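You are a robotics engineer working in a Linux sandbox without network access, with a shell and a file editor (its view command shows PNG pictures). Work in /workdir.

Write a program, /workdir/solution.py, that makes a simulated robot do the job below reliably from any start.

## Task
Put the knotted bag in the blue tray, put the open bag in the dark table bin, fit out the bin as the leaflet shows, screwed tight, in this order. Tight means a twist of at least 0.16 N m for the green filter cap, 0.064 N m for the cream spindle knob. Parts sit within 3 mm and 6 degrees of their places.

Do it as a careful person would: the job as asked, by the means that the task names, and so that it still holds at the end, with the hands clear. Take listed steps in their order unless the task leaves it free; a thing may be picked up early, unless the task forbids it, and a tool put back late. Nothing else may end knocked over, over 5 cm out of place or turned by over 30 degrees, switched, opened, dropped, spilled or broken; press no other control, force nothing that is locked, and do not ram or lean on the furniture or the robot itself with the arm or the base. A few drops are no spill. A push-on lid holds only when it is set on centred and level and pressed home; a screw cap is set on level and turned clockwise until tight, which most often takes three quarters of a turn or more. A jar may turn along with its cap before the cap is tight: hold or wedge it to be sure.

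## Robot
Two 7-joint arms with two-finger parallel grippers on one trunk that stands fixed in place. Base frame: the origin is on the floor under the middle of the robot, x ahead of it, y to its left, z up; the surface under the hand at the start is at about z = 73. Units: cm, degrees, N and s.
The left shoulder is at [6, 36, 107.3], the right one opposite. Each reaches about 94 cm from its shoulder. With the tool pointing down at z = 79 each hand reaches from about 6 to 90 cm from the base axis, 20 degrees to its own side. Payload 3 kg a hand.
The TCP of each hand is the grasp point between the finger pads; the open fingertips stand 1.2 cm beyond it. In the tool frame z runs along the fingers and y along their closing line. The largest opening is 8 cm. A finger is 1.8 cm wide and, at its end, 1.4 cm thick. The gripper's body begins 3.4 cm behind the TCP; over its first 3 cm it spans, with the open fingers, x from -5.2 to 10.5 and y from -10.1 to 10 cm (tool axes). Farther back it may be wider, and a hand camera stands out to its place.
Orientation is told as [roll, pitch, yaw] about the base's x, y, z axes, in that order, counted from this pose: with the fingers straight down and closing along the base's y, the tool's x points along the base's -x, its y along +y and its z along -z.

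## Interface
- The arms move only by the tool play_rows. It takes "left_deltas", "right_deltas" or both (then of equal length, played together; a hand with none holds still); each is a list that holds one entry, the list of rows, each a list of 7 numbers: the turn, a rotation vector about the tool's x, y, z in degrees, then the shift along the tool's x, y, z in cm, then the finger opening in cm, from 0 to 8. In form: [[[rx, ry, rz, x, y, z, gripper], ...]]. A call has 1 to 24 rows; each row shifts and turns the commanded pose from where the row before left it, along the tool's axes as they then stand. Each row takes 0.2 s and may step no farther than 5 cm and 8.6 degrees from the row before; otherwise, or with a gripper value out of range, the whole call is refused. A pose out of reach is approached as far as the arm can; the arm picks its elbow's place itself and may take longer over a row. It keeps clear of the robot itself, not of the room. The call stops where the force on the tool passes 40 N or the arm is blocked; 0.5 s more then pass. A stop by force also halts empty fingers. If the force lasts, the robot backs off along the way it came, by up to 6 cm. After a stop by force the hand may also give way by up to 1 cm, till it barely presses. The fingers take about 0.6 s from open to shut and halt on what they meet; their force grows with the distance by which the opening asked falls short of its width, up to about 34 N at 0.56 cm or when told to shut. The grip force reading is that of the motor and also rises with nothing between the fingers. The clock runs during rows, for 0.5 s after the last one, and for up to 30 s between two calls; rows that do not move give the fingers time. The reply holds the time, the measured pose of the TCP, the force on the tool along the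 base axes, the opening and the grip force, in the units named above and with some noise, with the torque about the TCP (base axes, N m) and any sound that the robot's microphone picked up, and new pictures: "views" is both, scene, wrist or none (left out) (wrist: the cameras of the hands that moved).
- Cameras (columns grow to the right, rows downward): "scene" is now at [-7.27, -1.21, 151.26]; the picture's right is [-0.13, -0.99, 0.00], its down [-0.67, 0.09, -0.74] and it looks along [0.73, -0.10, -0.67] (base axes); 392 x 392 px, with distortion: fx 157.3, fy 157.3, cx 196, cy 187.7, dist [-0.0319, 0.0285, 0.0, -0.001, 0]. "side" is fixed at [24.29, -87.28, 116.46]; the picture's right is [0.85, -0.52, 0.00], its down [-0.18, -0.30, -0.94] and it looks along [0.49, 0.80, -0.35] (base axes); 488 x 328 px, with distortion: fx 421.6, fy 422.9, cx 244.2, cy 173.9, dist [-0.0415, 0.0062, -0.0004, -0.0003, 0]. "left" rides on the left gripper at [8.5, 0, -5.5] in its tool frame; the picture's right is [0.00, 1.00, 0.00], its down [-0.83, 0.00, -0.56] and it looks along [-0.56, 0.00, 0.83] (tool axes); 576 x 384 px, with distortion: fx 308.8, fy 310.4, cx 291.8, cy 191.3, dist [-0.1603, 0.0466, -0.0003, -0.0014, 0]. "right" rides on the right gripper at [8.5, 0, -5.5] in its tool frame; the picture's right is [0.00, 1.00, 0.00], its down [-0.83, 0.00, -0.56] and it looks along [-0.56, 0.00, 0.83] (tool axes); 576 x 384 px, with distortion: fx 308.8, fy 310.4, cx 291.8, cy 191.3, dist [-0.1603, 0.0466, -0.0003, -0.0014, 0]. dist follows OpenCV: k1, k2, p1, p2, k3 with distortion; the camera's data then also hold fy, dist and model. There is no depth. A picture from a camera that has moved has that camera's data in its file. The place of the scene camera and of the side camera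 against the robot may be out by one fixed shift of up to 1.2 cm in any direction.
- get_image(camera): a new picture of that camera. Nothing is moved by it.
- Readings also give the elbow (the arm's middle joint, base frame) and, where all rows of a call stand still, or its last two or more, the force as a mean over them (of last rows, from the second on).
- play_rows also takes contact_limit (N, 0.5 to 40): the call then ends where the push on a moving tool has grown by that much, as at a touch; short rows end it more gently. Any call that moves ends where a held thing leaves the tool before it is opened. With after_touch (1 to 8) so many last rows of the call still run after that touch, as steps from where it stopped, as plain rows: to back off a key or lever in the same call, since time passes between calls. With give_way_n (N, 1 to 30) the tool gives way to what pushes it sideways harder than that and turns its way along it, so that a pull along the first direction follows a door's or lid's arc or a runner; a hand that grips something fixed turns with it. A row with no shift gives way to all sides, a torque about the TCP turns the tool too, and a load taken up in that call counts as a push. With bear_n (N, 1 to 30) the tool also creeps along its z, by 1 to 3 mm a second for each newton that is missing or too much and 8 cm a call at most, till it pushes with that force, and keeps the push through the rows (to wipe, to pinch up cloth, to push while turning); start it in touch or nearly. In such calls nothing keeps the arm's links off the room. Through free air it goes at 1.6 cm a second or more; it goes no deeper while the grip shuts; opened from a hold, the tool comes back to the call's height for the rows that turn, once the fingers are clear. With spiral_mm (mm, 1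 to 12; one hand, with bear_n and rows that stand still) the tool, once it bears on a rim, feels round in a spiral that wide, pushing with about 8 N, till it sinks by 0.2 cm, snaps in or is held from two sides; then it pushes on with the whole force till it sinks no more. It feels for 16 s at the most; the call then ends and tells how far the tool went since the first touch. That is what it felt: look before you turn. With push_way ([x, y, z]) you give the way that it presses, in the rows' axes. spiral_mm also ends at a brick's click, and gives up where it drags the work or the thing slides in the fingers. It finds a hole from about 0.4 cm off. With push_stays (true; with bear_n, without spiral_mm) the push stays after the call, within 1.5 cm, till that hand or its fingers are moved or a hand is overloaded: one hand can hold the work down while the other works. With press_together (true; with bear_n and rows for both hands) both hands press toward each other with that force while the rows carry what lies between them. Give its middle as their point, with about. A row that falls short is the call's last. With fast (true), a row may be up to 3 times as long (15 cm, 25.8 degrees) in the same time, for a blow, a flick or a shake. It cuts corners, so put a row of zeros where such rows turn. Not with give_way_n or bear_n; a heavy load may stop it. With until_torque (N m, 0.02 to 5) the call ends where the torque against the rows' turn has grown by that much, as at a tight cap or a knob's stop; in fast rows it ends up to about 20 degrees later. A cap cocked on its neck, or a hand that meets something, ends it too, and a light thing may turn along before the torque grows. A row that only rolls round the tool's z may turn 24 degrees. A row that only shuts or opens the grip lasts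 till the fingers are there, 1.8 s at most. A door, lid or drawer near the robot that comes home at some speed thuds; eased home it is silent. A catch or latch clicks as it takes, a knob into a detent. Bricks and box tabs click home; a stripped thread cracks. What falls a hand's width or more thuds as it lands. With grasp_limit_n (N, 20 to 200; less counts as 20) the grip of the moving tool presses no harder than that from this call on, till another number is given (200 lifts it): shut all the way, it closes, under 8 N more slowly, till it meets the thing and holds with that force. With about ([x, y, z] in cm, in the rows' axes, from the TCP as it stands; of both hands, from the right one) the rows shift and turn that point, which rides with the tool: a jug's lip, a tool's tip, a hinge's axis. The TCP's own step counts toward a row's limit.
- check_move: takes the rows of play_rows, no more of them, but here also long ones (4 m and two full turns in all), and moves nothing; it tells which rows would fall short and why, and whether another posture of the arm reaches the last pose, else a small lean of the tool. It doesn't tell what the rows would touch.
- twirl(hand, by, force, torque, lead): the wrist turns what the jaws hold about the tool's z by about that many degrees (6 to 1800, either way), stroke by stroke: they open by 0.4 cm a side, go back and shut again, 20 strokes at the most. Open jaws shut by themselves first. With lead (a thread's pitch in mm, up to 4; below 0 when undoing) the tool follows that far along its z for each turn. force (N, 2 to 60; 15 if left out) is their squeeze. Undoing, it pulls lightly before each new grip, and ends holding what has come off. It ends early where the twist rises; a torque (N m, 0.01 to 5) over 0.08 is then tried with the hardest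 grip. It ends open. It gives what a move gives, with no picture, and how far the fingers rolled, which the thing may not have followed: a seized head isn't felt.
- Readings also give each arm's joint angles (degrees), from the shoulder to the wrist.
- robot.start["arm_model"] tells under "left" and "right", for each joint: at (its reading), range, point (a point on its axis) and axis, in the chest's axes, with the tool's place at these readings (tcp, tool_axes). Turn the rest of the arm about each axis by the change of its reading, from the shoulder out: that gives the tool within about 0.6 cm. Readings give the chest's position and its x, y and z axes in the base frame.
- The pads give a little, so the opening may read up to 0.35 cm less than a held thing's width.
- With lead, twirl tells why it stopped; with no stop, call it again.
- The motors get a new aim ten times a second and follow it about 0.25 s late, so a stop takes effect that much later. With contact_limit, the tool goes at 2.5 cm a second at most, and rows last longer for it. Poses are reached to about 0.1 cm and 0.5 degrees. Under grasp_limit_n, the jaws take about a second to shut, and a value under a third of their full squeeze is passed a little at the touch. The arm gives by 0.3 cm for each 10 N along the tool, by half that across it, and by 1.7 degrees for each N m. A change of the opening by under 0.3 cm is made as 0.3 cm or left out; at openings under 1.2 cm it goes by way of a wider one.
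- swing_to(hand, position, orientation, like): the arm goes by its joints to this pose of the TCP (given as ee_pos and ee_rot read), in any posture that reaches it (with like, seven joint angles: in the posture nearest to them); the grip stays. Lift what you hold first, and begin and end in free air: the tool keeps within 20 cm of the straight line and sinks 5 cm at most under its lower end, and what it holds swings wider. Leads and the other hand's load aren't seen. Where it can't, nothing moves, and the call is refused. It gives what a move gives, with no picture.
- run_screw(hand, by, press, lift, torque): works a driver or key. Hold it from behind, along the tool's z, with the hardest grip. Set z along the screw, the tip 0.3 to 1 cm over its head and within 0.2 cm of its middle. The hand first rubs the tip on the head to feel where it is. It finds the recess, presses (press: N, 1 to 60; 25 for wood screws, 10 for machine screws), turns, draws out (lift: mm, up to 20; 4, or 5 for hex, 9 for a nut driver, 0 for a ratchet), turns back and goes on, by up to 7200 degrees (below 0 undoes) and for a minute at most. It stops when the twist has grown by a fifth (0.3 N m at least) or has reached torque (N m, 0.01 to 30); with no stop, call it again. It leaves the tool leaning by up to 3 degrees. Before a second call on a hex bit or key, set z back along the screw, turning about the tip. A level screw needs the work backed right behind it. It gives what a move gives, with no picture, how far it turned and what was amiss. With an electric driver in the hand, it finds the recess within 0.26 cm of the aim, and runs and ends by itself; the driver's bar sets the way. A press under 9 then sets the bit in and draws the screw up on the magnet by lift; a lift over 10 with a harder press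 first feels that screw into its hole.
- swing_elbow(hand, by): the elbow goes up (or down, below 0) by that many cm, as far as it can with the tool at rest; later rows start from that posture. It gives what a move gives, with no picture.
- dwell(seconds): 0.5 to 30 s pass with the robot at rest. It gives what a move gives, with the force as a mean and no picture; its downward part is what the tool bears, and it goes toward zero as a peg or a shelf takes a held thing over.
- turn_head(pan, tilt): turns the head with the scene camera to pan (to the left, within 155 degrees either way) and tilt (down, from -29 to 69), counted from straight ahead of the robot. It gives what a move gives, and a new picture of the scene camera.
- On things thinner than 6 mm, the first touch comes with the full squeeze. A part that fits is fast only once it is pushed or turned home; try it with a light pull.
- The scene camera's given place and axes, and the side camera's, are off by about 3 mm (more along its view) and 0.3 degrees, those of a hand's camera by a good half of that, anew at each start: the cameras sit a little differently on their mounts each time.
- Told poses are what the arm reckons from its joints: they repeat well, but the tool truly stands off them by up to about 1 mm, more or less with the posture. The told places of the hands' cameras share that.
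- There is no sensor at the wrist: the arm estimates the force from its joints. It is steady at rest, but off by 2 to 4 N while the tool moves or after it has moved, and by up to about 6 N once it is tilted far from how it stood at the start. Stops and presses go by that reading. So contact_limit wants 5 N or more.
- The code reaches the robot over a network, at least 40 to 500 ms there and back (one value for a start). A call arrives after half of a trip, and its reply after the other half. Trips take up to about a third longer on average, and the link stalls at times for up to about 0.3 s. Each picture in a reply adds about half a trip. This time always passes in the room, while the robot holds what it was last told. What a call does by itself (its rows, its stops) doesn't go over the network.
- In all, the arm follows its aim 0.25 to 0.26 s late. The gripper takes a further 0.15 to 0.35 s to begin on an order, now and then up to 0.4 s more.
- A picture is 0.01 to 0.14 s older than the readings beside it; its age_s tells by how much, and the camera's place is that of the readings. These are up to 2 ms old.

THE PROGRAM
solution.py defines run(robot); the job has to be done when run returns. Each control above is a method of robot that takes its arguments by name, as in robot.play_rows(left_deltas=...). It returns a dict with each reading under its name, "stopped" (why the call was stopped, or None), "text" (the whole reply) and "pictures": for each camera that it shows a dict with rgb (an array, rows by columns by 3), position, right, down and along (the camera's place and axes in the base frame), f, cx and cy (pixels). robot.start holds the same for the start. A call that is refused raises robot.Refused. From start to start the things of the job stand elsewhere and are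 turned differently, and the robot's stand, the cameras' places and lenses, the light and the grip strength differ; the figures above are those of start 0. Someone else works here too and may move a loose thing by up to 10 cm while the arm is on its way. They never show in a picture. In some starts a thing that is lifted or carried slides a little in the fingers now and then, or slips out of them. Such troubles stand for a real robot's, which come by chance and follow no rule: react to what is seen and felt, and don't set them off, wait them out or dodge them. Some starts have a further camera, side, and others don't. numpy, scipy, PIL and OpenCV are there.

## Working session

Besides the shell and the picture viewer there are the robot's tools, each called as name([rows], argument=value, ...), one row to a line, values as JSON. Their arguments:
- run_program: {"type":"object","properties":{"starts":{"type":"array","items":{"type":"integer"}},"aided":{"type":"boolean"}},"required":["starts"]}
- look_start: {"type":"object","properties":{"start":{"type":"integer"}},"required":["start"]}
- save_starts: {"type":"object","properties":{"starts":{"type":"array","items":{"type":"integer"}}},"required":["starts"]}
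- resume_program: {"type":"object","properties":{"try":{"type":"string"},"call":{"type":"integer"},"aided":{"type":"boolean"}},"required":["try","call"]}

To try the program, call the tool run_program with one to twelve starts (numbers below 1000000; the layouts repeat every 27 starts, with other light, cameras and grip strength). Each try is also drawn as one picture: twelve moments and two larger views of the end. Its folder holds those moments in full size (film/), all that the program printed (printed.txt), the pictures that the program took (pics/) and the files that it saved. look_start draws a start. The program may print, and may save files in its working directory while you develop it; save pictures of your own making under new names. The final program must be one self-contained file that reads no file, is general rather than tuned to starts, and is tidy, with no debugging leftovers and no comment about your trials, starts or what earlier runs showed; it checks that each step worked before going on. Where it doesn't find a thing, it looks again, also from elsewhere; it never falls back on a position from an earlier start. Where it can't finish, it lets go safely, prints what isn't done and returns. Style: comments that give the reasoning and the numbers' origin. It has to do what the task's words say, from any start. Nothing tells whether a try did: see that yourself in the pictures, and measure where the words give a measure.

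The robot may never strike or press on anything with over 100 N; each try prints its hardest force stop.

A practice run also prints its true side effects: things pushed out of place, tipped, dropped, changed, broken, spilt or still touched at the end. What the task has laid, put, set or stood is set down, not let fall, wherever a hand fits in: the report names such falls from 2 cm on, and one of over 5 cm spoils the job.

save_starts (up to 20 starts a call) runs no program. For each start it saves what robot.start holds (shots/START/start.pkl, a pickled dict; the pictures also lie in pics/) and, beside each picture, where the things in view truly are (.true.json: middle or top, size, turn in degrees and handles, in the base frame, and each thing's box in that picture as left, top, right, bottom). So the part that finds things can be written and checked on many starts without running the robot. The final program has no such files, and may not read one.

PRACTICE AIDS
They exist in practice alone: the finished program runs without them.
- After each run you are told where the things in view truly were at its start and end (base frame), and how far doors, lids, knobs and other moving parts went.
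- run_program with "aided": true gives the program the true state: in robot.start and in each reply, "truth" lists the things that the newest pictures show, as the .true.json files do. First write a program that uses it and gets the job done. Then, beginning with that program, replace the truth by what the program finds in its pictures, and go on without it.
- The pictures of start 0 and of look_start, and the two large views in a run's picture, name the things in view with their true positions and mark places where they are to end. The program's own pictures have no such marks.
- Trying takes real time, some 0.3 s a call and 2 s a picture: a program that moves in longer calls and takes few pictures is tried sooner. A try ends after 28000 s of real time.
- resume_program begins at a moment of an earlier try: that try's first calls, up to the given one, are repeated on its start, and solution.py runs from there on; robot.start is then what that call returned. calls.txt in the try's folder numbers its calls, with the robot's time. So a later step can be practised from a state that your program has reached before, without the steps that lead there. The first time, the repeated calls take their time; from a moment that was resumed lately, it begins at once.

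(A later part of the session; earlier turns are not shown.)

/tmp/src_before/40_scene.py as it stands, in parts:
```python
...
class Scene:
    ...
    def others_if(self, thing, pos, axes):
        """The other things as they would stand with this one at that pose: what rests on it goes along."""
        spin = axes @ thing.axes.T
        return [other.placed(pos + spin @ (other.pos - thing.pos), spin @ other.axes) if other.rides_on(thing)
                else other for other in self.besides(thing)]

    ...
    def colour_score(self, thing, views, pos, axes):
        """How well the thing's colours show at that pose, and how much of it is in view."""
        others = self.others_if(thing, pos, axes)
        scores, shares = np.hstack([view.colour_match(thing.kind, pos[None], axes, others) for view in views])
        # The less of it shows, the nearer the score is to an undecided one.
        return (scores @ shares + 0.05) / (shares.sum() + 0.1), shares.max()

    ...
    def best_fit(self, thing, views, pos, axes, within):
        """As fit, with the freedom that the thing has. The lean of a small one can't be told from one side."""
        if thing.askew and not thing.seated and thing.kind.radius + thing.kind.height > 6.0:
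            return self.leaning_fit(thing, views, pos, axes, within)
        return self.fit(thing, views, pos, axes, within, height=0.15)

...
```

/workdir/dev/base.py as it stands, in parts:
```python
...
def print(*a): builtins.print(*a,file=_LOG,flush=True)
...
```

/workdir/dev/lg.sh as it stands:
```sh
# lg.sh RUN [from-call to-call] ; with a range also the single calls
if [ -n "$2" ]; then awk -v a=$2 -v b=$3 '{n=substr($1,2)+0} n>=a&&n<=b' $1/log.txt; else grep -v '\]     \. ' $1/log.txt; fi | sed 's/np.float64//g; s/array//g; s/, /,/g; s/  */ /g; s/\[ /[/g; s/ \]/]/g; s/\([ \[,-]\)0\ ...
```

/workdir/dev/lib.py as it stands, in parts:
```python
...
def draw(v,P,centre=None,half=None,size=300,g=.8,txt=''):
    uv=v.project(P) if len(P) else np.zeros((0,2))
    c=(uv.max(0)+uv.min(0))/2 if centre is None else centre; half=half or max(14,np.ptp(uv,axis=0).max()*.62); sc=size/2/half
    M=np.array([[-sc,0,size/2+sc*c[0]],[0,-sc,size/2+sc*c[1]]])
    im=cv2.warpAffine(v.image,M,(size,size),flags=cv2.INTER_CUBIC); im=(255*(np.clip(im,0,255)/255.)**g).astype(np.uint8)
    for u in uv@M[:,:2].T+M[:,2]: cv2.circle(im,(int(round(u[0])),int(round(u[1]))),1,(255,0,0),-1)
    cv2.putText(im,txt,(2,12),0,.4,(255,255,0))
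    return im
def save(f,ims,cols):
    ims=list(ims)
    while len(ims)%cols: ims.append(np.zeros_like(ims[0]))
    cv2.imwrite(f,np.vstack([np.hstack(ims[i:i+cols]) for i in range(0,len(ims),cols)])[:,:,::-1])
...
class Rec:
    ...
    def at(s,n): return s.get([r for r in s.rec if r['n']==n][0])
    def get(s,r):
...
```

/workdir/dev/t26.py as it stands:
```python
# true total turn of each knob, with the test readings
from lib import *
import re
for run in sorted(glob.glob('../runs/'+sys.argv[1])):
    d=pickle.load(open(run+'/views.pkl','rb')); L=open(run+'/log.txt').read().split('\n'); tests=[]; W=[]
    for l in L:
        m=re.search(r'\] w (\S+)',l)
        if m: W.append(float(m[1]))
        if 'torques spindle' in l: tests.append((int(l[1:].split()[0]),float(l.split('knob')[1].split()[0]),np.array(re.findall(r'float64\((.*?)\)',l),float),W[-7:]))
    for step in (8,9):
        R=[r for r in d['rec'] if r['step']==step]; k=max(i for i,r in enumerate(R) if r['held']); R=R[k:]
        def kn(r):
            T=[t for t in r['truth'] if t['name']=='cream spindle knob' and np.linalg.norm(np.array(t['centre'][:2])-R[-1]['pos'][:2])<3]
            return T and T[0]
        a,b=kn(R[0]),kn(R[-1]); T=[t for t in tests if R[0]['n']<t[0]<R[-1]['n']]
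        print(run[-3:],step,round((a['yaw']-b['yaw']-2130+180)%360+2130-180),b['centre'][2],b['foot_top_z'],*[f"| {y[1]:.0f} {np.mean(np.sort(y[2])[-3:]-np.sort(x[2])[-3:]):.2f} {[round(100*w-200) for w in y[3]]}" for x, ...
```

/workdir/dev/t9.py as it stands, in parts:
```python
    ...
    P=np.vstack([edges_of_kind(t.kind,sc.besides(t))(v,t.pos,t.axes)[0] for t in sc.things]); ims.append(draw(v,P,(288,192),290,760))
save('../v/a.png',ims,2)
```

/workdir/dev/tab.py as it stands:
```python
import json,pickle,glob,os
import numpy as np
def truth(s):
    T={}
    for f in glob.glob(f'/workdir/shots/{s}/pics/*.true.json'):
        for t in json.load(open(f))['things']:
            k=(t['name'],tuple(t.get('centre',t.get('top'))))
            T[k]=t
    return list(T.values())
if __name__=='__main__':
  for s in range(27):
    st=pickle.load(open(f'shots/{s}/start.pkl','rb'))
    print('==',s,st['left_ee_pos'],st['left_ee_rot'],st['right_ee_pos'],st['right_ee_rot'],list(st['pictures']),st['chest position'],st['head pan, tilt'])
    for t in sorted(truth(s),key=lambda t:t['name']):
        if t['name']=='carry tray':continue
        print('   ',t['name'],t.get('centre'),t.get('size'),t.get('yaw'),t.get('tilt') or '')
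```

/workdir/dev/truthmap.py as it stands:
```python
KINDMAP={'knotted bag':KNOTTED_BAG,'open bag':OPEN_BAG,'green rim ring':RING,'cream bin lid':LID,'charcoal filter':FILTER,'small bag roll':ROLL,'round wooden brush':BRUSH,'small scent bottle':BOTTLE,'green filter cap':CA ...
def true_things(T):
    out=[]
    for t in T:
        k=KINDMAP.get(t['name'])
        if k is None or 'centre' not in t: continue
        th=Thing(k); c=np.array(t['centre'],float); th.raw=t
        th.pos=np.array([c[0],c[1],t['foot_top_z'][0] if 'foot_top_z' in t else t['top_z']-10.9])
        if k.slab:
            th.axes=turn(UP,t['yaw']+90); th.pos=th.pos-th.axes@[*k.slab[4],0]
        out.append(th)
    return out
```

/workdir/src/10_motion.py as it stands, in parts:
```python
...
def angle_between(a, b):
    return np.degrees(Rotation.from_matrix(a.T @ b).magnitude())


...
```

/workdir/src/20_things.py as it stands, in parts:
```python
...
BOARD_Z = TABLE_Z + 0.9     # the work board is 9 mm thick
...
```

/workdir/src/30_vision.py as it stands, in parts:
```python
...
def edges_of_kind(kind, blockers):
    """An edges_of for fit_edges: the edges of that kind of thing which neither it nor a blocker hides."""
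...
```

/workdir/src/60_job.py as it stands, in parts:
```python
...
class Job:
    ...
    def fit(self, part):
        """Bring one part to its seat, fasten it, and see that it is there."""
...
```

View /workdir/v/a.png

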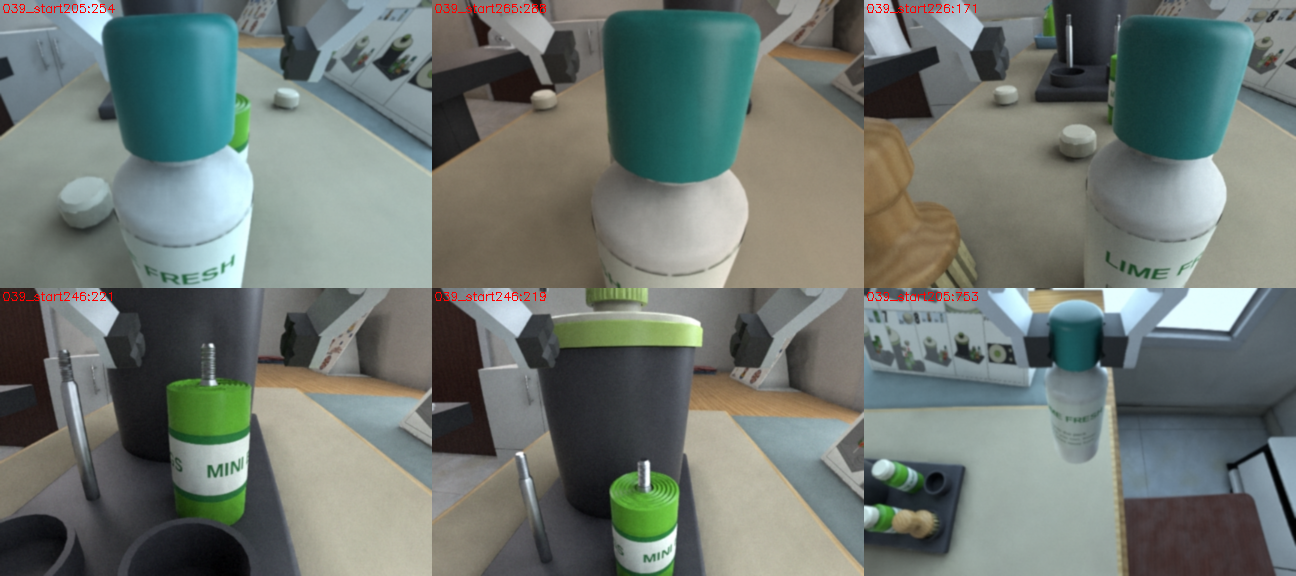

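```bash
cd /workdir; W=170 sh dev/lg.sh runs/039_start246 174 250 | grep -v "\] \. " | grep "SLIDE\|TROUBLE\|STEP\|make_out\|inserted\|hunt\|set_as"; echo; W=150 sh dev/lg.sh runs/039_start205 700 740 | grep -v "\] \. " | head -30;  W=150 sh dev/lg.sh runs/039_start205 826 900 | grep -v "\] \. " | tail -14
```

```text
[176 326s] SLIDE bag roll [2.41 .12 5.27] pitch -25.1 tilt 0 at [76.5 -1.6 78.6] Fz -.4
[176 326s] TROUBLE the bag roll left the fingers
[186 342s] hunt bag roll
[186 342s] make_out bag roll 4 ((0.61),([76.48,-1.61,75.47]),([-., ., 1.])) ((0.61),([76.45,-1.69,75.64]),([-. ,-.01, 1.])) 3.1s ERR [-.02 -.01 -.03] yaw -15.0 tilt 0
[192 363s] STEP bag roll
[192 363s] STEP bag roll
[200 381s] SLIDE bag roll [11. 3.38 10.66] pitch -34.8 tilt 90 at [76.9 -16.5 75.6] Fz -.6
[200 381s] TROUBLE the bag roll left the fingers
[210 396s] hunt bag roll
[210 396s] make_out bag roll 4 ((0.66),([76.46,-1.64,75.53]),([-.,-., 1.])) ((0.55),([78.02,-19.73, 75.57]),([-.68, .73, .])) 4.4s ERR [-.04 -.04 .03] yaw -15.0 tilt 0
[216 418s] make_out bag roll 2 [76.45 -1.66 78.63] ((0.47),([76.66,-1.61,75.31]),([-.01,-.01, 1.])) ((0.32),([76.67,-1.61,75.26]),([-. ,-.01, 1.])) .7s ERR [.16 -.01 -.19
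[216 418s] STEP bag roll
[221 432s] TROUBLE the bag roll is no longer where it was
[231 449s] hunt bag roll
[231 449s] make_out bag roll 4 ((0.77),([76.65,-1.54,75.41]),([-.03,-.01, 1.])) ((0.56),([78.02,-19.71, 75.48]),([-.68, .73, .01])) 4.5s ERR [.15 .06 -.09] yaw -15.0 tilt
[237 471s] make_out bag roll 2 [76.56 -1.56 78.51] ((0.16),([76.65,-1.6 ,75.16]),([-.01,-. , 1.])) ((0.15),([76.61,-1.57,75.22]),([-.01,-.01, 1.])) .6s ERR [.15 . -.34] y
[241 478s] make_out bag roll 2 [75.9 -17.45 75.51] ((0.79),([78.05,-19.65, 75.6]),([-.7 , .72, .01])) ((0.78),([78.05,-19.65, 75.6]),([-.7 , .72, .01])) 1.9s ERR [2.15 -2
[241 478s] STEP bag roll
[247 496s] set_aside

[701 1257s] fit scent bottle 1 merit .69 edges .86 [74.07 -33.52 73.92] d [.06 .26 -.03] ERR [-.03 .08 .02] tilt 0
[703 1260s] fit scent bottle 1 merit .71 edges .79 [74.02 -33.53 73.86] d [-.05 -. -.06] ERR [-.08 .07 -.04] tilt 0
[703 1260s] fit scent bottle 2 merit .62 edges .73 [74.08 -33.46 73.81] d [.06 .06 -.04] ERR [-.02 .14 -.09] tilt 0
[705 1264s] sight_seat
[707 1270s] held scent bottle d [-.01 -. .06] tilt .0 TRUE d [.1 -.07 -.08] 1
[707 1270s] fit bin 1 merit .35 edges .67 [73.55 3.3 73.75] d [.09 -.02 -.03] ERR [-.04 .1 -.15] tilt 0
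[709 1273s] held scent bottle d [-. -. -.01] tilt .0 TRUE d [.17 -.1 -.15] 1
[709 1273s] fit bin 2 merit .16 edges .42 [73.48 3.53 73.79] d [-.07 .23 .04] ERR [-.12 .33 -.11] tilt 0
[709 1273s] survey
[713 1282s] held scent bottle d [. .01 -.03] tilt .0 TRUE d [-1.28 -.09 -.06] 15
[717 1287s] held scent bottle d [-.01 .01 -.01] tilt .0 TRUE d [-.66 -.08 .06] 8
[717 1287s] fit bin 4 merit .46 edges .52 [73.58 3.05 73.69] d [.03 -.25 -.06] ERR [-.01 -.15 -.21] tilt 0
[717 1287s] fit bin 4 merit .32 edges .46 [73.56 2.96 73.77] d [.56 .96 -.13] ERR [-.03 -.23 -.13] tilt 0
[717 1287s] fit bin 4 merit .02 edges .36 [73.56 3.13 73.89] d [-.44 -1.87 -.01] ERR [-.03 -.07 -.01] tilt 0
[717 1287s] fit bin 4 merit -.61 edges .15 [93.96 -46.95 73.9] d [.96 -.95 .] ERR [20.37 -50.15 .] tilt 0
[717 1287s] search bin False {'to_beat': (0.6086737511053278)} 3.2s
[719 1295s] held scent bottle d [-. -. .06] tilt .0 TRUE d [.13 -.1 -.13] 0
[719 1295s] fit bin 1 merit .28 edges .62 [73.51 3.31 73.7] d [-.07 .26 .01] ERR [-.08 .11 -.2] tilt 0
[721 1298s] held scent bottle d [.01 -. -.01] tilt .0 TRUE d [.16 -.11 -.18] 0
[721 1298s] fit bin 2 merit .15 edges .43 [73.44 3.55 73.73] d [-.07 .24 .04] ERR [-.16 .35 -.17] tilt 0
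[721 1298s] survey
[725 1305s] held scent bottle d [. .01 -.04] tilt .0 TRUE d [-1.36 -.09 -.04] 15
[729 1310s] held scent bottle d [-.01 . -.01] tilt .0 TRUE d [-.71 -.05 -.01] 8
[729 1310s] fit bin 4 merit .46 edges .52 [73.58 3.09 73.58] d [.07 -.22 -.12] ERR [-.01 -.11 -.32] tilt 0
[729 1310s] fit bin 4 merit .34 edges .46 [73.58 2.98 73.77] d [.58 .98 -.13] ERR [-.02 -.22 -.13] tilt 0
[729 1310s] fit bin 4 merit -.39 edges .22 [91.07 -49.55 73.9] d [.07 .45 .] ERR [17.48 -52.74 .] tilt 0
[729 1310s] fit bin 4 merit .02 edges .36 [73.55 2.92 73.66] d [-.45 -2.08 -.24] ERR [-.04 -.28 -.24] tilt 0
[729 1310s] search bin False {'to_beat': (0.6070270011688496)} 2.9s
[731 1317s] held scent bottle d [-. -.01 .06] tilt .0 TRUE d [.13 -.21 -.07] 0
[731 1317s] fit bin 1 merit .32 edges .62 [73.52 3.33 73.63] d [-.06 .24 .05] ERR [-.08 .13 -.27] tilt 0
[861 1562s] held scent bottle d [-.01 . -.02] tilt .0 TRUE d [-.73 -.06 .05] 8
[861 1562s] fit bin 4 merit .47 edges .53 [73.6 3.18 73.41] d [.04 -.16 -.13] ERR [. -.01 -.49] tilt 0
[861 1562s] fit bin 4 merit .34 edges .46 [73.56 2.96 73.76] d [.56 .96 -.14] ERR [-.03 -.24 -.14] tilt 0
[861 1562s] fit bin 4 merit -.73 edges .11 [85.54 -49.22 73.89] d [1.54 .78 -.01] ERR [11.95 -52.42 -.01] tilt 0
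[861 1562s] fit bin 4 merit -.02 edges .34 [73.55 3.08 73.89] d [-.45 -1.92 -.01] ERR [-.04 -.12 -.01] tilt 0
[861 1562s] search bin False {'to_beat': (0.6194067056928384)} 3.1s
[863 1569s] held scent bottle d [-.01 -. .05] tilt .0 TRUE d [.05 -.05 -.09] 0
[863 1569s] fit bin 1 merit .34 edges .57 [73.54 3.37 73.5] d [-.06 .19 .09] ERR [-.05 .17 -.4] tilt 0
[865 1572s] held scent bottle d [.01 -. .] tilt .0 TRUE d [.15 -.15 -.09] 1
[865 1572s] fit bin 2 merit .38 edges .61 [73.53 3.34 73.62] d [-.01 -.03 .12] ERR [-.06 .14 -.28] tilt 0
[872 1581s] inserted scent bottle off [.01 .01 .15] feels 2
[872 1581s] leave 
[876 1586s] fit scent bottle 1 merit .78 edges .95 [76.27 -12.37 75.56] d [.01 -.1 .33] ERR [-.03 .03 .06] tilt 0
[878 1593s] END cpu 90
```

```bash
cd /workdir; W=150 sh dev/lg.sh runs/039_start220 620 650 | cut -c1-130; sed -n 135,245p src/30_vision.py
```

```text
[620 1133s] . r 4 [69.69 -12.11 85.7] [-.1 .1 79.8] F [-.7 -1.3 -.5] T [.21,.02,.04] w 3.83
[621 1134s] . r 2 [69.65 -12.03 89.76] [-.1 . 79.8] F [-2.5 -.1 2.] T [.1,-.12,.03] w 8.0
[622 1135s] . r 1 [69.65 -12.03 89.75] [-.1 . 79.8] F [-2.5 . 2.2] T [.09,-.1,.04] w 8.0 views=wrist
[622 1135s] fit brush 1 merit .56 edges .78 [69.54 -12.17 75.59] d [-.06 .05 .11] ERR [-.06 -.07 .09] tilt 0
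[622 1135s] STEP scent bottle
[622 1135s] grip scent bottle ('right',.02,4.9,([80., ., .]),0,80.0) .6s
[623 1138s] . r 7 [74.56 -36.08 90.67] [. -.1 79.8] F [-.6 .9 -.3] T [-.07,.04,.14] w 8.0
[624 1138s] . r 1 [74.54 -36.04 90.66] [-.1 . 79.8] F [-.1 .8 .8] T [.01,.14,.14] w 8.0 views=wrist
[624 1138s] fit scent bottle 1 merit .76 edges .90 [74.64 -36.01 73.92] d [.11 -. -.01] ERR [-.06 -.01 .02] tilt 0
[625 1141s] . r 10 [74.6 -36.05 85.64] [-.1 .1 80.3] F [-1.5 .4 2.7] T [-.02,-.16,.06] w 4.9 contact=8.0
[626 1142s] . r 1 [74.6 -36.05 85.67] [-.1 .1 80.3] F [-1.6 . 2.7] T [.01,-.21,.08] w 4.9 views=wrist
[626 1142s] fit scent bottle 1 merit .80 edges .88 [74.65 -36. 73.91] d [.02 .01 -.01] ERR [-.05 -. .01] tilt 0
[626 1142s] fit scent bottle 2 merit .82 edges .90 [74.65 -36. 73.91] d [-.01 . -.] ERR [-.05 -. .01] tilt 0
[627 1144s] . r 7 [74.61 -36.03 82.65] [. .1 79.7] F [-.5 .5 1.7] T [.1,.02,.14] w 4.9 contact=8.0
[628 1145s] . r 1 [74.73 -36.06 82.69] [. .1 79.7] F [-.8 1. .9] T [-.06,.05,.16] w 2.01 grasp_l=200
[628 1145s] sight_seat
[629 1150s] SLIDE scent bottle [.72 -.14 1.24] pitch -.1 tilt 2 at [76.1 -12.3 86.3] Fz .9
[629 1150s] . r 22 [76.12 -11.64 91.43] [.1 -.1 80.2] F [-.4 .4 .9] T [.07,-.01,.07] w 1.93
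[630 1151s] . r 1 [76.14 -11.67 91.45] [.1 -.1 80.1] F [-.2 . 1.] T [.08,.03,.14] w 1.93 views=wrist
[630 1151s] held scent bottle d [.06 -.01 1.83] tilt .0 TRUE d [.7 -.09 1.27] 2
[630 1151s] fit bin 1 merit .36 edges .78 [73.43 3.16 73.87] d [-.01 -.01 -.01] ERR [-.07 -.04 -.03] tilt 0
[631 1153s] . r 5 [76.17 -12.41 89.5] [.1 -.1 80.1] F [-2.2 1.9 .9] T [-.06,-.09,.02] w 1.93 contact=8.0
[632 1154s] . r 1 [76.17 -12.4 89.53] [.1 -.1 80.1] F [-2.2 2. .8] T [-.07,-.08,.01] w 1.93 views=wrist
[632 1154s] held scent bottle d [.07 -.01 -.1] tilt .0 TRUE d [.62 -.04 -.48] 2
[632 1154s] fit bin 2 merit .12 edges .42 [73.38 3.31 73.85] d [-.05 .16 -.02] ERR [-.11 .11 -.05] tilt 0
[632 1154s] survey
[633 1158s] SLIDE scent bottle [-.09 .06 .36] pitch 15.0 tilt 16 at [66.9 -24.4 103.4] Fz -.5
[633 1158s] . r 16 [68.87 -24.33 108.55] [-.4 15. -.3] F [-.6 1.5 -.5] T [-.05,-.01,.17] w 1.88
[634 1161s] . l 11 [68.64 19.75 108.54] [.1 14.9 .3] F [.1 .6 .8] T [-.05,.01,-.03] w 8.0
[635 1163s] . l 1 [68.74 19.66 108.46] [.1 14.9 .3] F [-.5 -.7 .6] T [.02,-.04,.06] w 8.0 views=wrist
[636 1164s] . r 1 [68.84 -24.25 108.53] [-.5 15. -.1] F [-.6 -.2 .] T [.05,-.04,.13] w 1.88 views=wrist
[636 1164s] held scent bottle d [-.08 -.01 .55] tilt .0 TRUE d [-.8 .06 .09] 16
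[637 1166s] . r 6 [75.68 -35.41 105.32] [.5 8.2 -.1] F [-1. .1 .9] T [.15,.07,.07] w 1.88
[638 1167s] . l 4 [75.68 30.69 105.46] [-.3 8. -.1] F [-.5 .5 .9] T [-.02,-.23,-.09] w 8.0
[639 1168s] . l 1 [75.65 30.7 105.42] [-.2 8. -.1] F [-.3 .5 .5] T [-.07,-.15,.05] w 8.0 views=wrist
[640 1169s] . r 1 [75.64 -35.4 105.29] [.4 8.3 -.1] F [-.2 -.6 -.4] T [.1,.19,.05] w 1.88 views=wrist
[640 1169s] held scent bottle d [.06 -.01 -.06] tilt .0 TRUE d [-.19 -.05 -.39] 10
[640 1169s] fit bin 4 merit .48 edges .53 [73.44 3.12 73.93] d [.02 -.04 .06] ERR [-.05 -.08 .03] tilt 0
[640 1169s] fit bin 4 merit .48 edges .53 [73.47 3.33 73.66] d [.47 1.33 -.24] ERR [-.02 .13 -.24] tilt 0
[640 1169s] fit bin 4 merit .21 edges .42 [73.44 3.02 73.79] d [-.56 -.98 -.11] ERR [-.05 -.18 -.11] tilt 0
[640 1169s] fit bin 4 merit -.68 edges .12 [92.77 -47.62 73.9] d [-.23 1.38 -.] ERR [19.28 -50.82 -.] tilt 0
[640 1169s] search bin False {'to_beat': (0.6345600299385495)} 3.0s
[641 1176s] . r 15 [76.35 -11.62 93.72] [-.6 .3 80.] F [-2.7 -.5 1.5] T [.1,-.28,.04] w 1.88
[642 1177s] . r 1 [76.35 -11.64 93.73] [-.5 .3 80.] F [-2.6 -.4 1.3] T [.09,-.27,.04] w 1.88 views=wrist
[642 1177s] held scent bottle d [.06 -.01 -.05] tilt .0 TRUE d [.55 .07 -.47] 2
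[642 1177s] fit bin 1 merit .56 edges .80 [73.43 3.14 73.9] d [-.01 .02 -.03] ERR [-.06 -.06 .] tilt 0
[643 1179s] . r 8 [76.23 -12.39 89.89] [. -.2 80.] F [-1.4 1.2 -.2] T [.02,.03,.16] w 1.88 contact=8.0
[644 1180s] . r 1 [76.22 -12.37 89.88] [. -.1 80.] F [-1.3 1.1 -.3] T [.02,.03,.18] w 1.88 views=wrist
[644 1180s] held scent bottle d [.24 .01 -.29] tilt .0 TRUE d [.55 .06 -.48] 1
[644 1180s] fit bin 2 merit .51 edges .77 [73.45 3.15 73.87] d [.02 .01 -.03] ERR [-.04 -.04 -.03] tilt 0
[645 1181s] . r 1 [76.13 -12.13 88.68] [-.1 .4 80.] F [-1.2 -.7 -.7] T [.17,.18,-.01] w 1.88
[646 1182s] . r 1 [76.21 -12.02 88.66] [.5 -.1 80.] F [-1.4 -.9 -.7] T [.3,.01,-.1] w 1.88
[647 1182s] . r 1 [76.33 -12.14 88.7] [-.3 .3 80.] F [-1.2 .1 .5] T [.02,.01,-.09] w 1.88
[648 1183s] . r 1 [76.2 -12.08 88.7] [.2 -.1 80.] F [-1.3 .8 1.4] T [-.01,.0,.1] w 1.88
[649 1185s] . r 13 [76.24 -12.05 88.12] [.2 -.1 80.] F [-.4 .2 1.9] T [-.05,.12,.15] w 1.88 contact=6.0 TOUCH
[650 1186s] . r 2 [76.17 -12.05 88.68] [.2 -.2 80.] F [. . -2.3] T [.19,.09,.17] w 1.88
    """
    freedom = np.array(freedom)
    total, found = np.zeros(len(freedom)), 0.0
    for reach, span in ((None, 1.0), (None, 0.25), (3, 0), (2, 0), (2, 0)):
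        slopes, profiles = [], []
        for view in views:
            points, directions = edges_of(view, pos, axes)
            if len(points) < 4:
                continue
            pixels, normals, profile = view.edge_profiles(points, directions, reach or 40)
            nudged = points + 0.01 * (freedom[:, None, :3] + np.cross(freedom[:, None, 3:], points - pos))
            slopes.append(100 * ((view.project(nudged) - pixels) * normals).sum(axis=2).T)
            profiles.append(profile)
        if sum(map(len, slopes)) < 15:
            return pos, axes, 0.0
        slopes, profiles = np.vstack(slopes), np.vstack(profiles)
        rows, middle = np.arange(len(slopes)), profiles.shape[1] // 2
        if reach is None:
            counts = np.clip(span * np.abs(slopes[:, :sweep]).mean(axis=0), 2, 20 if sweep < 3 else 9).astype(int)
            grid = np.array(list(itertools.product(*(np.linspace(-span, span, 2 * n + 1) for n in counts))))
            strength = profiles / (profiles + 8.0)      # so that a few glaring edges don't outvote the rest
            mesh = np.linalg.norm(span * np.abs(slopes[:, :sweep]).mean(axis=0) / counts)
            strength = maximum_filter(strength, (1, int(2 * mesh) | 1))     # lest the grid step over an edge
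            index = np.clip(np.rint(2 * grid @ slopes[:, :sweep].T).astype(int) + middle, 0, 2 * middle)
            step = np.zeros(len(freedom))
            step[:sweep] = grid[(strength[rows, index].mean(axis=1) - 0.01 * (grid ** 2).sum(axis=1)).argmax()]
        else:
            peak = np.clip(profiles.argmax(axis=1), 1, 2 * middle - 1)
            before, top, after = (profiles[rows, peak + k] for k in (-1, 0, 1))
            clear = (top >= before) & (top >= after) & (top > 2.5)
            offset = (peak - middle + clear * 0.5 * (after - before) / np.maximum(2 * top - before - after, 1e-6)) / 2
            step = np.zeros(len(freedom))
            for _ in range(6):
                miss = offset - slopes @ step
                weights = clear * top / (top + 4.0) / (1 + (miss / (0.4 * reach)) ** 2) ** 2
                step = np.linalg.solve(slopes.T @ (slopes * weights[:, None]) + 4 * np.eye(len(step)),
                                       slopes.T @ (weights * offset) - 4 * total * (np.arange(len(step)) >= sweep))
            found = np.mean(clear & (np.abs(miss) < 1.0))
        total += step
        move = step @ freedom
        pos, axes = pos + move[:3], Rotation.from_rotvec(move[3:]).as_matrix() @ axes
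    return pos, axes, found


def edges_of_kind(kind, blockers):
    """An edges_of for fit_edges: the edges of that kind of thing which neither it nor a blocker hides."""
    def edges_of(view, pos, axes):
        eye = (view.eye - pos) @ axes
        points, directions = kind.edges(eye)
        keep = ~kind.hides(points, eye)
        points, directions = pos + points[keep] @ axes.T, directions[keep] @ axes.T
        keep = view.shows(points, blockers)
        return points[keep], directions[keep]
    return edges_of


def fit_load(arm, view):
    """How the held part lies in the fingers now: its foot and its axis in the tool's frame.

    Mostly it has slid straight down, if at all. It may also have slid along the pads or tipped about
    the closing line; but one picture of a half hidden part is easily misread, so that needs clear proof.
    """
    load, (x, y, _) = arm.load, arm.axes.T
    edges_of, start, along = edges_of_kind(load.kind, ()), load.pos - 0.6 * UP, np.r_[x, 0, 0, 0]
    sag, tip = (np.radians(1) * np.r_[np.cross(line, load.pos - arm.pos), line] for line in (x, y))
    foot, axes, found = fit_edges([view], edges_of, start, load.axes, [SHIFT_Z, 0.15 * along, tip, 0.5 * sag], sweep=1)
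    if found < 0.5:
        rival = fit_edges([view], edges_of, start, load.axes, [SHIFT_Z, 0.8 * along, 12 * tip, 0.5 * sag], sweep=3)
        if rival[2] > max(found + 0.22, 0.5):
            foot, axes, found = rival
    if found < 0.4 and load.kind is RING:
        # Held by its wall, it may have swung down. It is then seen edge on, so only its colour tells.
        hang = turn(x, 90.0 * np.sign(arm.held_pos[1]))
        poses = (load.pos, load.axes), (arm.pos + hang @ (load.pos - arm.pos) - 1.3 * UP, hang @ load.axes)
        level, hanging = (view.colour_match(RING, pos[None], turned)[0][0] for pos, turned in poses)
        if load.tilt < 45 and hanging > level + 0.3:
            (foot, axes), found = poses[1], 1.0
    if found < 0.4:
        return arm.held_pos, arm.held_axis
    if angle_between(axes, load.axes) > 4:
        return (foot - arm.pos) @ arm.axes, axes[:, 2] @ arm.axes
    # Less of a tilt is noise. Sideways, up to 2 mm, this picture is no better than those before the grip.
    shift = load.placed(foot, axes).middle - load.middle
    shift[:2] -= 0.5 * np.clip(shift[:2], -0.2, 0.2)
    return arm.held_pos + shift @ arm.axes, arm.held_axis


def edges_of_fingertips(view, pos, axes):
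    """The edges of the fingertips' faces toward the camera: black pad, white finger behind it."""
    points, directions = [], []
    lines = (((0.93, -0.45), (0.93, 0.8)), ((1.42, -0.45), (1.42, 0.8)), ((0.15, 0.91), (1.3, 0.91)),
             ((0.15, -0.55), (0.8, -0.55)))
    for side, (a, b) in itertools.product((-1, 1), lines):
        a, b = (np.array([0.9, side * (view.width / 2 + y), z]) for y, z in (a, b))
        points.append(np.linspace(a, b, 12))
        directions.append(np.tile(unit(b - a), (12, 1)))
    return pos + np.vstack(points) @ axes.T, np.vstack(directions) @ axes.T


def calibrate_camera(arm):
    """Learn how the camera sits on the hand, from the fingertips, and how it renders the board."""
    view = arm.look()
    freedom = [np.r_[view.axes[:, k] * most, 0, 0, 0] for k, most in enumerate((0.5, 0.5, 0.8))]
    seems, _, found = fit_edges([view], edges_of_fingertips, arm.pos, arm.axes, freedom, sweep=3)
    arm.mount = arm.mount + (arm.pos - seems) @ arm.axes
    # The board's is the commonest colour in the middle of the table.
    middle = np.array([(x, y, BOARD_Z) for x in np.arange(60, 89, 1.5) for y in np.arange(-36, 37, 1.5)])
    hues = view.sample(view.tones, view.project(middle[view.shows(middle, ())])[None])[0, :, 1:]
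    alike = np.abs(hues[:, None] - hues).max(axis=2) < 0.025
    arm.board_hue = arm.board_hue + np.median(hues[alike[alike.sum(axis=1).argmax()]], axis=0)
    return found
```

```bash
cd /workdir; cp -r src /tmp/src_before2; for d in runs/039_* runs/025_*; do echo -n "${d#runs/}: "; grep "fit bin 2" $d/log.txt | sed 's/.*ERR \[\([^]]*\)\].*/\1/' | awk '{printf "%s ", $3}' | cut -c1-110; echo; done | sed 's/0\././g'; cd dev; python t26.py '039_*'; cat > t40.py <<'E'
from lib import *
R=Rec('039_start205')
r,a,sc,part,v1=R.at(707); r,a,sc,part,v2=R.at(709)
b=sc.bin
for w in (0.5,0.3,0.15,0.05):
  for z in (b.pos[2],BOARD_Z):
    p=np.r_[b.pos[:2],z]
    f=sc.fit(b,[v1,v2],p,b.axes,w,height=.15); print(w,round(z,2),round(f.merit,2),round(f.edges,2),f.pos-b.pos, round(angle_between(f.axes,b.axes),2))
ims=[]
for w in (0.5,0.05):
    f=sc.fit(b,[v1,v2],b.pos,b.axes,w,height=.15)
    for v in (v1,v2):
        P,_=edges_of_kind(b.kind,sc.others_if(b,f.pos,f.axes))(v,f.pos,f.axes); ims.append(draw(v,P,centre=np.array([288,192]),half=200,size=500))
save('../v/a.png',ims,2)
E
python t40.py
```

```text
039_start187: -.05 -.06 -.03 -.16 -.08 -.05 -.03 -.05 

039_start205: -.01 -.05 -.19 -.2 -.12 -.17 -.12 -.11 -.17 -.27 -.42 -.56 -.43 -.4 -.42 -.36 -.28 

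039_start210: -.03 -.04 

039_start220: .06 -.07 .07 -.13 -.02 -.25 -.02 -.05 -.03 -.02 

039_start226: -.08 -.06 -.11 -.18 -.14 -.13 -.1 -.13 

039_start229: .01 .03 -.05 -.12 .04 -.09 -.03 -.05 

039_start246: -.02 -.01 -.01 -.09 .01 .02 .06 .03 

039_start250: -.01 . -.23 -.23 -.03 -.16 -.11 -.12 

039_start260: -.03 -.05 -.06 -.13 -.01 -.05 -. -.06 

039_start263: .03 .01 -.08 -.19 .01 -.08 -.04 -.06 

039_start265: -.04 -.11 -.05 -.1 .05 -.01 -.01 -.01 

039_start269: .08 .09 -.04 -.07 -. -.05 -.03 -.02 

025_start162: -.05 -.05 -.04 -.11 -.04 -.13 .01 -.01 

025_start167: .01 .02 .11 .06 .01 -.05 -.04 -.06 

025_start168: -.05 -.05 -.08 -.12 -.04 -.07 -.04 -.05 

025_start170: -. . -.05 -.12 -.05 -.02 .01 -.05 

025_start171: .02 -.01 -.09 -.17 -.05 -.06 -.02 -.06 

025_start173: -.03 -. -.09 -.15 -.03 -.05 -.04 -.04 

025_start174: -.01 . .03 -.1 -.02 -.05 . -.01 

025_start177: -.14 -.13 -.14 -.07 -.05 -.08 -.01 -.06 

025_start178: -.08 -.05 

025_start181: -.02 -.02 -.03 .01 -.08 .02 -.08 .01 -.01 

025_start183: .06 .02 -.07 -.05 -.01 -.05 -.06 -.07 

025_start187: -.04 -.07 

187 8 2159 82.8 [81.9, 83.8] | 2170 0.24 [71, 67, 61, 61, 67, 71, 74] | 2270 0.33 [71, 64, 61, 61, 67, 71, 74]
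187 9 2161 82.8 [81.9, 83.8] | 2150 0.24 [64, 64, 64, 71, 74, 74, 74] | 2230 0.31 [61, 57, 64, 71, 74, 74, 74]
205 8 2157 82.8 [81.9, 83.8] | 2145 0.30 [58, 58, 58, 62, 66, 72, 74]
205 9 2161 82.8 [81.9, 83.8] | 2150 0.26 [60, 58, 64, 70, 74, 74, 74] | 2230 0.31 [60, 58, 62, 68, 72, 74, 74]
0.5 73.75 0.16 0.43 [-0.07  0.23  0.04] 0.75
0.5 73.9 0.09 0.4 [-0.03  0.08  0.19] 1.39
0.3 73.75 0.37 0.64 [-0.    0.02 -0.02] 0.01
0.3 73.9 0.1 0.4 [-0.03  0.08  0.2 ] 1.36
0.15 73.75 0.36 0.63 [-0.    0.02 -0.02] 0.01
0.15 73.9 0.37 0.64 [-0.    0.    0.03] 0.0
0.05 73.75 0.37 0.64 [-0.    0.02 -0.02] 0.01
0.05 73.9 0.37 0.64 [ 0.   -0.    0.04] 0.01Traceback (most recent call last):
  File "/workdir/dev/t26.py", line 11, in <module>
    R=[r for r in d['rec'] if r['step']==step]; k=max(i for i,r in enumerate(R) if r['held']); R=R[k:]
                                                  ~~~^^^^^^^^^^^^^^^^^^^^^^^^^^^^^^^^^^^^^^^^
ValueError: max() iterable argument is empty
```

View /workdir/v/a.png

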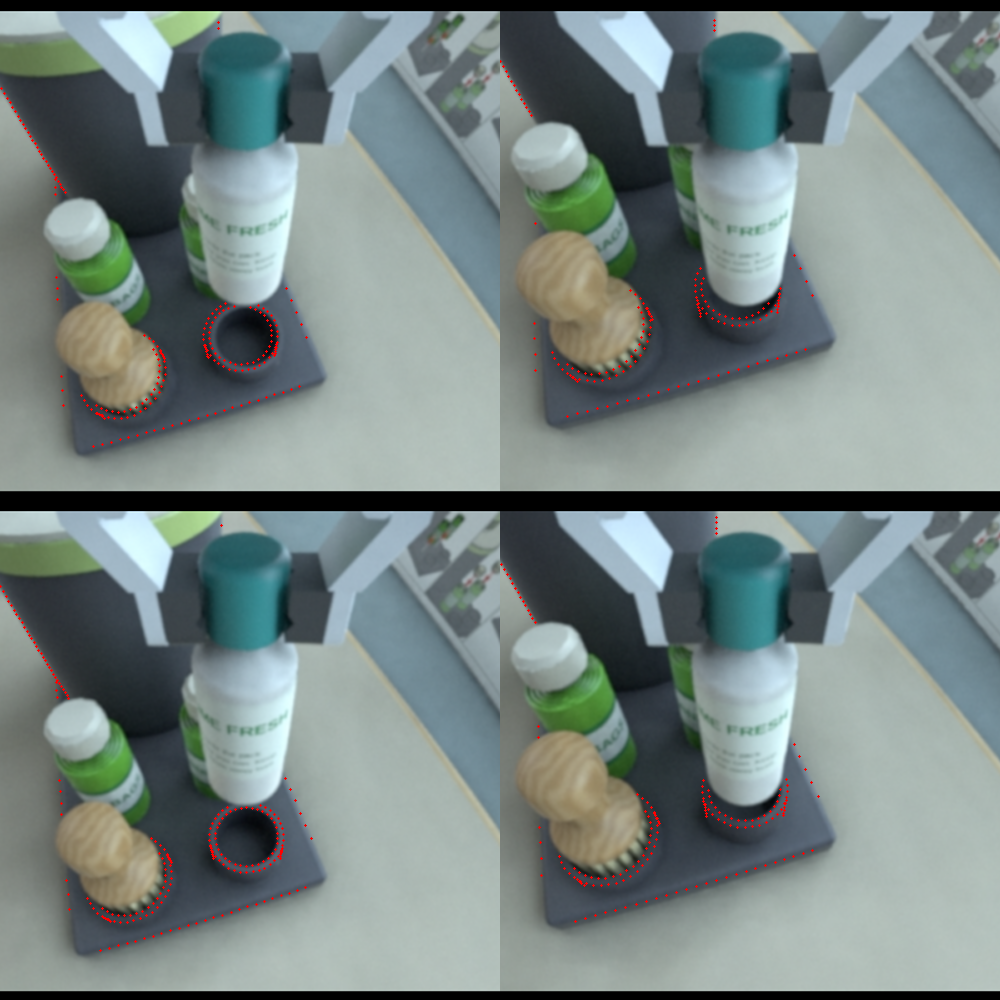

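```bash
cd /workdir/dev; cat > t41.py <<'E'
from lib import *
import itertools
for run in sorted(glob.glob('../runs/039_*')):
    R=Rec(run.split('/')[-1]); out=[]
    for r in R.rec:
        if r['held'] or r['step'] is None or r['pos'][2]>100: continue
        r,a,sc,part,v=R.get(r)
        if part.pos is None or part.seated or np.linalg.norm((a.pos-part.middle)[:2])>7: continue
        s,sh=sc.colour_score(part,[v],part.pos,part.axes)
        if sh<0.7:
            f=sc.best_fit(part,[v],part.pos,part.axes,1.0)
            out.append(f"{r['n']}:{part.name[-5:]} sh{sh:.2f} m{f.merit:.2f} d{np.linalg.norm(f.pos-part.pos):.2f}".replace('0.','.'))
    print(run[-3:],' | '.join(o for o in out if 'd bag' not in o))
E
python t41.py; sed -i 's/; k=max(i for i,r in enumerate(R) if r\[.held.\])/\n        if not any(r["held"] for r in R): continue\n        k=max(i for i,r in enumerate(R) if r["held"])/' t26.py; python t26.py '039_*' | cut -c1-16 | tr '\n' ';'
```

```text
187 66:lid sh.56 m.44 d.13 | 164: roll sh.43 m.42 d.19 | 166: roll sh.05 m.25 d.05
205 48: ring sh.69 m.50 d.12 | 252: roll sh.38 m.58 d.22 | 254: roll sh.01 m-1.05 d.54 | 271: roll sh.44 m.56 d.10 | 273: roll sh.01 m-1.05 d.43 | 290: roll sh.52 m.43 d.11 | 292: roll sh.04 m-.18 d.45
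210 47: ring sh.69 m.58 d.13
220 47: ring sh.66 m.36 d.15
226 47: ring sh.69 m.48 d.09
229 
246 49: ring sh.69 m.49 d.07 | 219: roll sh.20 m.07 d.34 | 221: roll sh.01 m-1.05 d.05
250 47: ring sh.68 m.47 d.15
260 47: ring sh.57 m.47 d.17 | 66:lid sh.56 m.39 d.13
263 
265 50: ring sh.67 m.51 d.11 | 286: roll sh.60 m.73 d.15 | 288: roll sh.00 m-1.05 d.00 | 307: roll sh.30 m.76 d.02
269 
187 8 2159 82.8 ;187 9 2161 82.8 ;205 8 2157 82.8 ;205 9 2161 82.8 ;220 8 2162 82.8 ;220 9 2160 82.8 ;226 8 2160 82.8 ;226 9 2161 82.8 ;229 8 2161 82.8 ;229 9 2160 82.8 ;246 8 2160 82.8 ;246 9 2161 82.8 ;250 8 2160 82.8 ;250 9 2160 82.8 ;260 8 2160 82.8 ;260 9 2161 82.8 ;263 8 2160 82.8 ;263 9 2161 82.8 ;265 8 2160 82.8 ;265 9 2161 82.8 ;269 8 2161 82.8 ;269 9 2161 82.8 ;
```

```bash
cd /workdir/dev; cat > t42.py <<'E'
from lib import *
R=Rec('039_start226')
for n in (169,171):
    r,a,sc,part,v=R.at(n)
    b=sc.parts[11]; print(n,a.pos,v.eye,part.pos,sc.colour_score(part,[v],part.pos,part.axes),'bottle',b.pos,sc.colour_score(b,[v],b.pos,b.axes),[t['centre'] for t in r['truth'] if 'bottle' in t['name']])
E
python t42.py; sed -n 60,135p ../src/20_things.py
```

```text
169 [ 70.79 -30.6   87.62] [ 70.77 -40.58  88.96] [ 71.01 -30.59  73.84] (np.float64(0.8457096049707217), np.float64(0.9589388084475325)) bottle [ 72.87 -36.41  73.86] (np.float64(0.7893450420060423), np.float64(0.750020603890239)) [[72.7, -36.4, 78.8]]
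171 [ 70.83 -30.57  82.29] [ 70.87 -40.55  83.63] [ 70.81 -30.58  73.8 ] (np.float64(0.0771233577211434), np.float64(0.9110878824351857)) bottle [ 72.87 -36.41  73.86] (np.float64(0.924802101911307), np.float64(0.9651647157222258)) [[72.7, -36.4, 78.8]]
        """Points on the surface with their normal, area and colour; and points just off each corner
        of the outline with the normals of the two faces that meet there."""
        paint, surround = [], []
        round_about = np.linspace(0, 2 * np.pi, 8, endpoint=False)
        for piece in itertools.islice(self.stretches(), 1):
            for place, a, b, normal, colour in piece:
                length = np.linalg.norm(b - a)
                for share in ((0.25, 0.75) if length > 1.4 else (0.5,)):
                    middle = a + share * (b - a)
                    for point, facing in zip(lathe(middle, round_about + share), lathe(normal, round_about + share)):
                        paint.append((place + point, facing, middle[0] * min(length, max(1.4, length / 2)), colour))
            for (place, _, b, before, _), (_, _, _, after, _) in zip(piece, piece[1:]):
                if before[0] * after[1] - before[1] * after[0] > 0.3 and before[0] + after[0] > 0 and not self.slab:
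                    off = b + (0.5 + 0.1 * self.radius) * unit(before + after)
                    surround += zip(place + lathe(off, round_about), lathe(before, round_about),
                                    lathe(after, round_about))
        if self.slab:
            half_x, half_y, top, colour, middle = self.slab
            for x, y in itertools.product(np.linspace(-0.9, 0.9, 5), repeat=2):
                point = np.array([middle[0] + x * half_x, middle[1] + y * half_y, top])
                paint.append((point, UP, half_x * half_y / 6, colour))
                if max(abs(x), abs(y)) > 0.8:
                    surround.append((point + 2.4 * np.array([x, y, 0]), UP, -UP))
        return [np.array(column) for column in zip(*paint)], [np.array(column) for column in zip(*surround)]

    def hides(self, points, eye, swell=-0.03):
        """Which points have a face of the thing, moved out by swell, between them and eye (in its frame)."""
        place, a, b, normal = self.faces
        start, way = points[..., None, :] - place, unit(eye - points)[..., None, :]
        # Each face is a cone: outward * radius + upward * height = level. Solve for the line of sight.
        (outward, upward), level = normal.T, (normal * a).sum(axis=1) + swell
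        rest, fall = level - upward * start[..., 2], upward * way[..., 2]
        square = outward ** 2 * (way[..., :2] ** 2).sum(axis=-1) - fall ** 2 + 1e-12
        half = outward ** 2 * (start[..., :2] * way[..., :2]).sum(axis=-1) + rest * fall
        constant = outward ** 2 * (start[..., :2] ** 2).sum(axis=-1) - rest ** 2
        root = np.sqrt(np.maximum(half ** 2 - square * constant, 0))
        # Of the two crossings, this is the one where the face looks toward the eye.
        distance = (np.sign(outward) * root - half) / square
        met = start + distance[..., None] * way
        flat = np.stack([np.hypot(met[..., 0], met[..., 1]), met[..., 2]], axis=-1)
        length = np.linalg.norm(b - a, axis=1)
        along = ((flat - (a + b) / 2) * (b - a)).sum(axis=-1) / length
        on_face = (np.abs((flat * normal).sum(axis=-1) - level) < 1e-3) & (np.abs(along) < length / 2 + max(swell, 0))
        between = (distance > 0.15) & (distance < np.linalg.norm(eye - points, axis=-1, keepdims=True))
        return (on_face & between).any(axis=-1)

    def edges(self, eye):
        """Points and directions of the edges that show from eye, all in the thing's own frame."""
        points, directions = [], []
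        for piece in self.stretches():
            seen_from = eye - piece[0][0]
            bearing, away = np.arctan2(seen_from[1], seen_from[0]), np.hypot(*seen_from[:2])
            for (place, _, b, before, colour), (_, _, _, after, next_colour) in zip(piece, piece[1:]):
                angles = bearing + np.linspace(0, 2 * np.pi, int(12 + 14 * b[0]), endpoint=False)
                rim = lathe(b, angles)
                sight = unit(seen_from - rim)
                one, other = ((lathe(normal, angles) * sight).sum(1) for normal in (before, after))
                shows = one * other < 0
                if colour != next_colour or before @ after < 0.5:
                    shows |= (one > 0) & (other > 0)
                points.append(place + rim[shows])
                directions.append(lathe((1.0, 0.0), angles + np.pi / 2)[shows])
            for place, a, b, normal, _ in piece:
                # A wall shows as two lines, where the line of sight grazes it.
                cosine = (normal @ a - normal[1] * seen_from[2]) / (normal[0] * away + 1e-9)
                count = int(np.linalg.norm(b - a) / 0.3)
                if abs(cosine) < 1 and normal[0] > 0 and count:
                    for angle in bearing + np.array([[-1.0], [1.0]]) * np.arccos(cosine):
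                        low, high = lathe(a, angle), lathe(b, angle)
                        points.append(place + low + (np.arange(count)[:, None] + 0.5) / count * (high - low))
                        directions.append(np.repeat(unit(high - low), count, axis=0))
        if self.slab:
            half_x, half_y, top, _, middle = self.slab
            corners = np.array([(middle[0] + x * half_x, middle[1] + y * half_y, top)
                                for x, y in ((-1, -1), (1, -1), (1, 1), (-1, 1), (-1, -1))])
            for a, b in zip(corners, corners[1:]):
```

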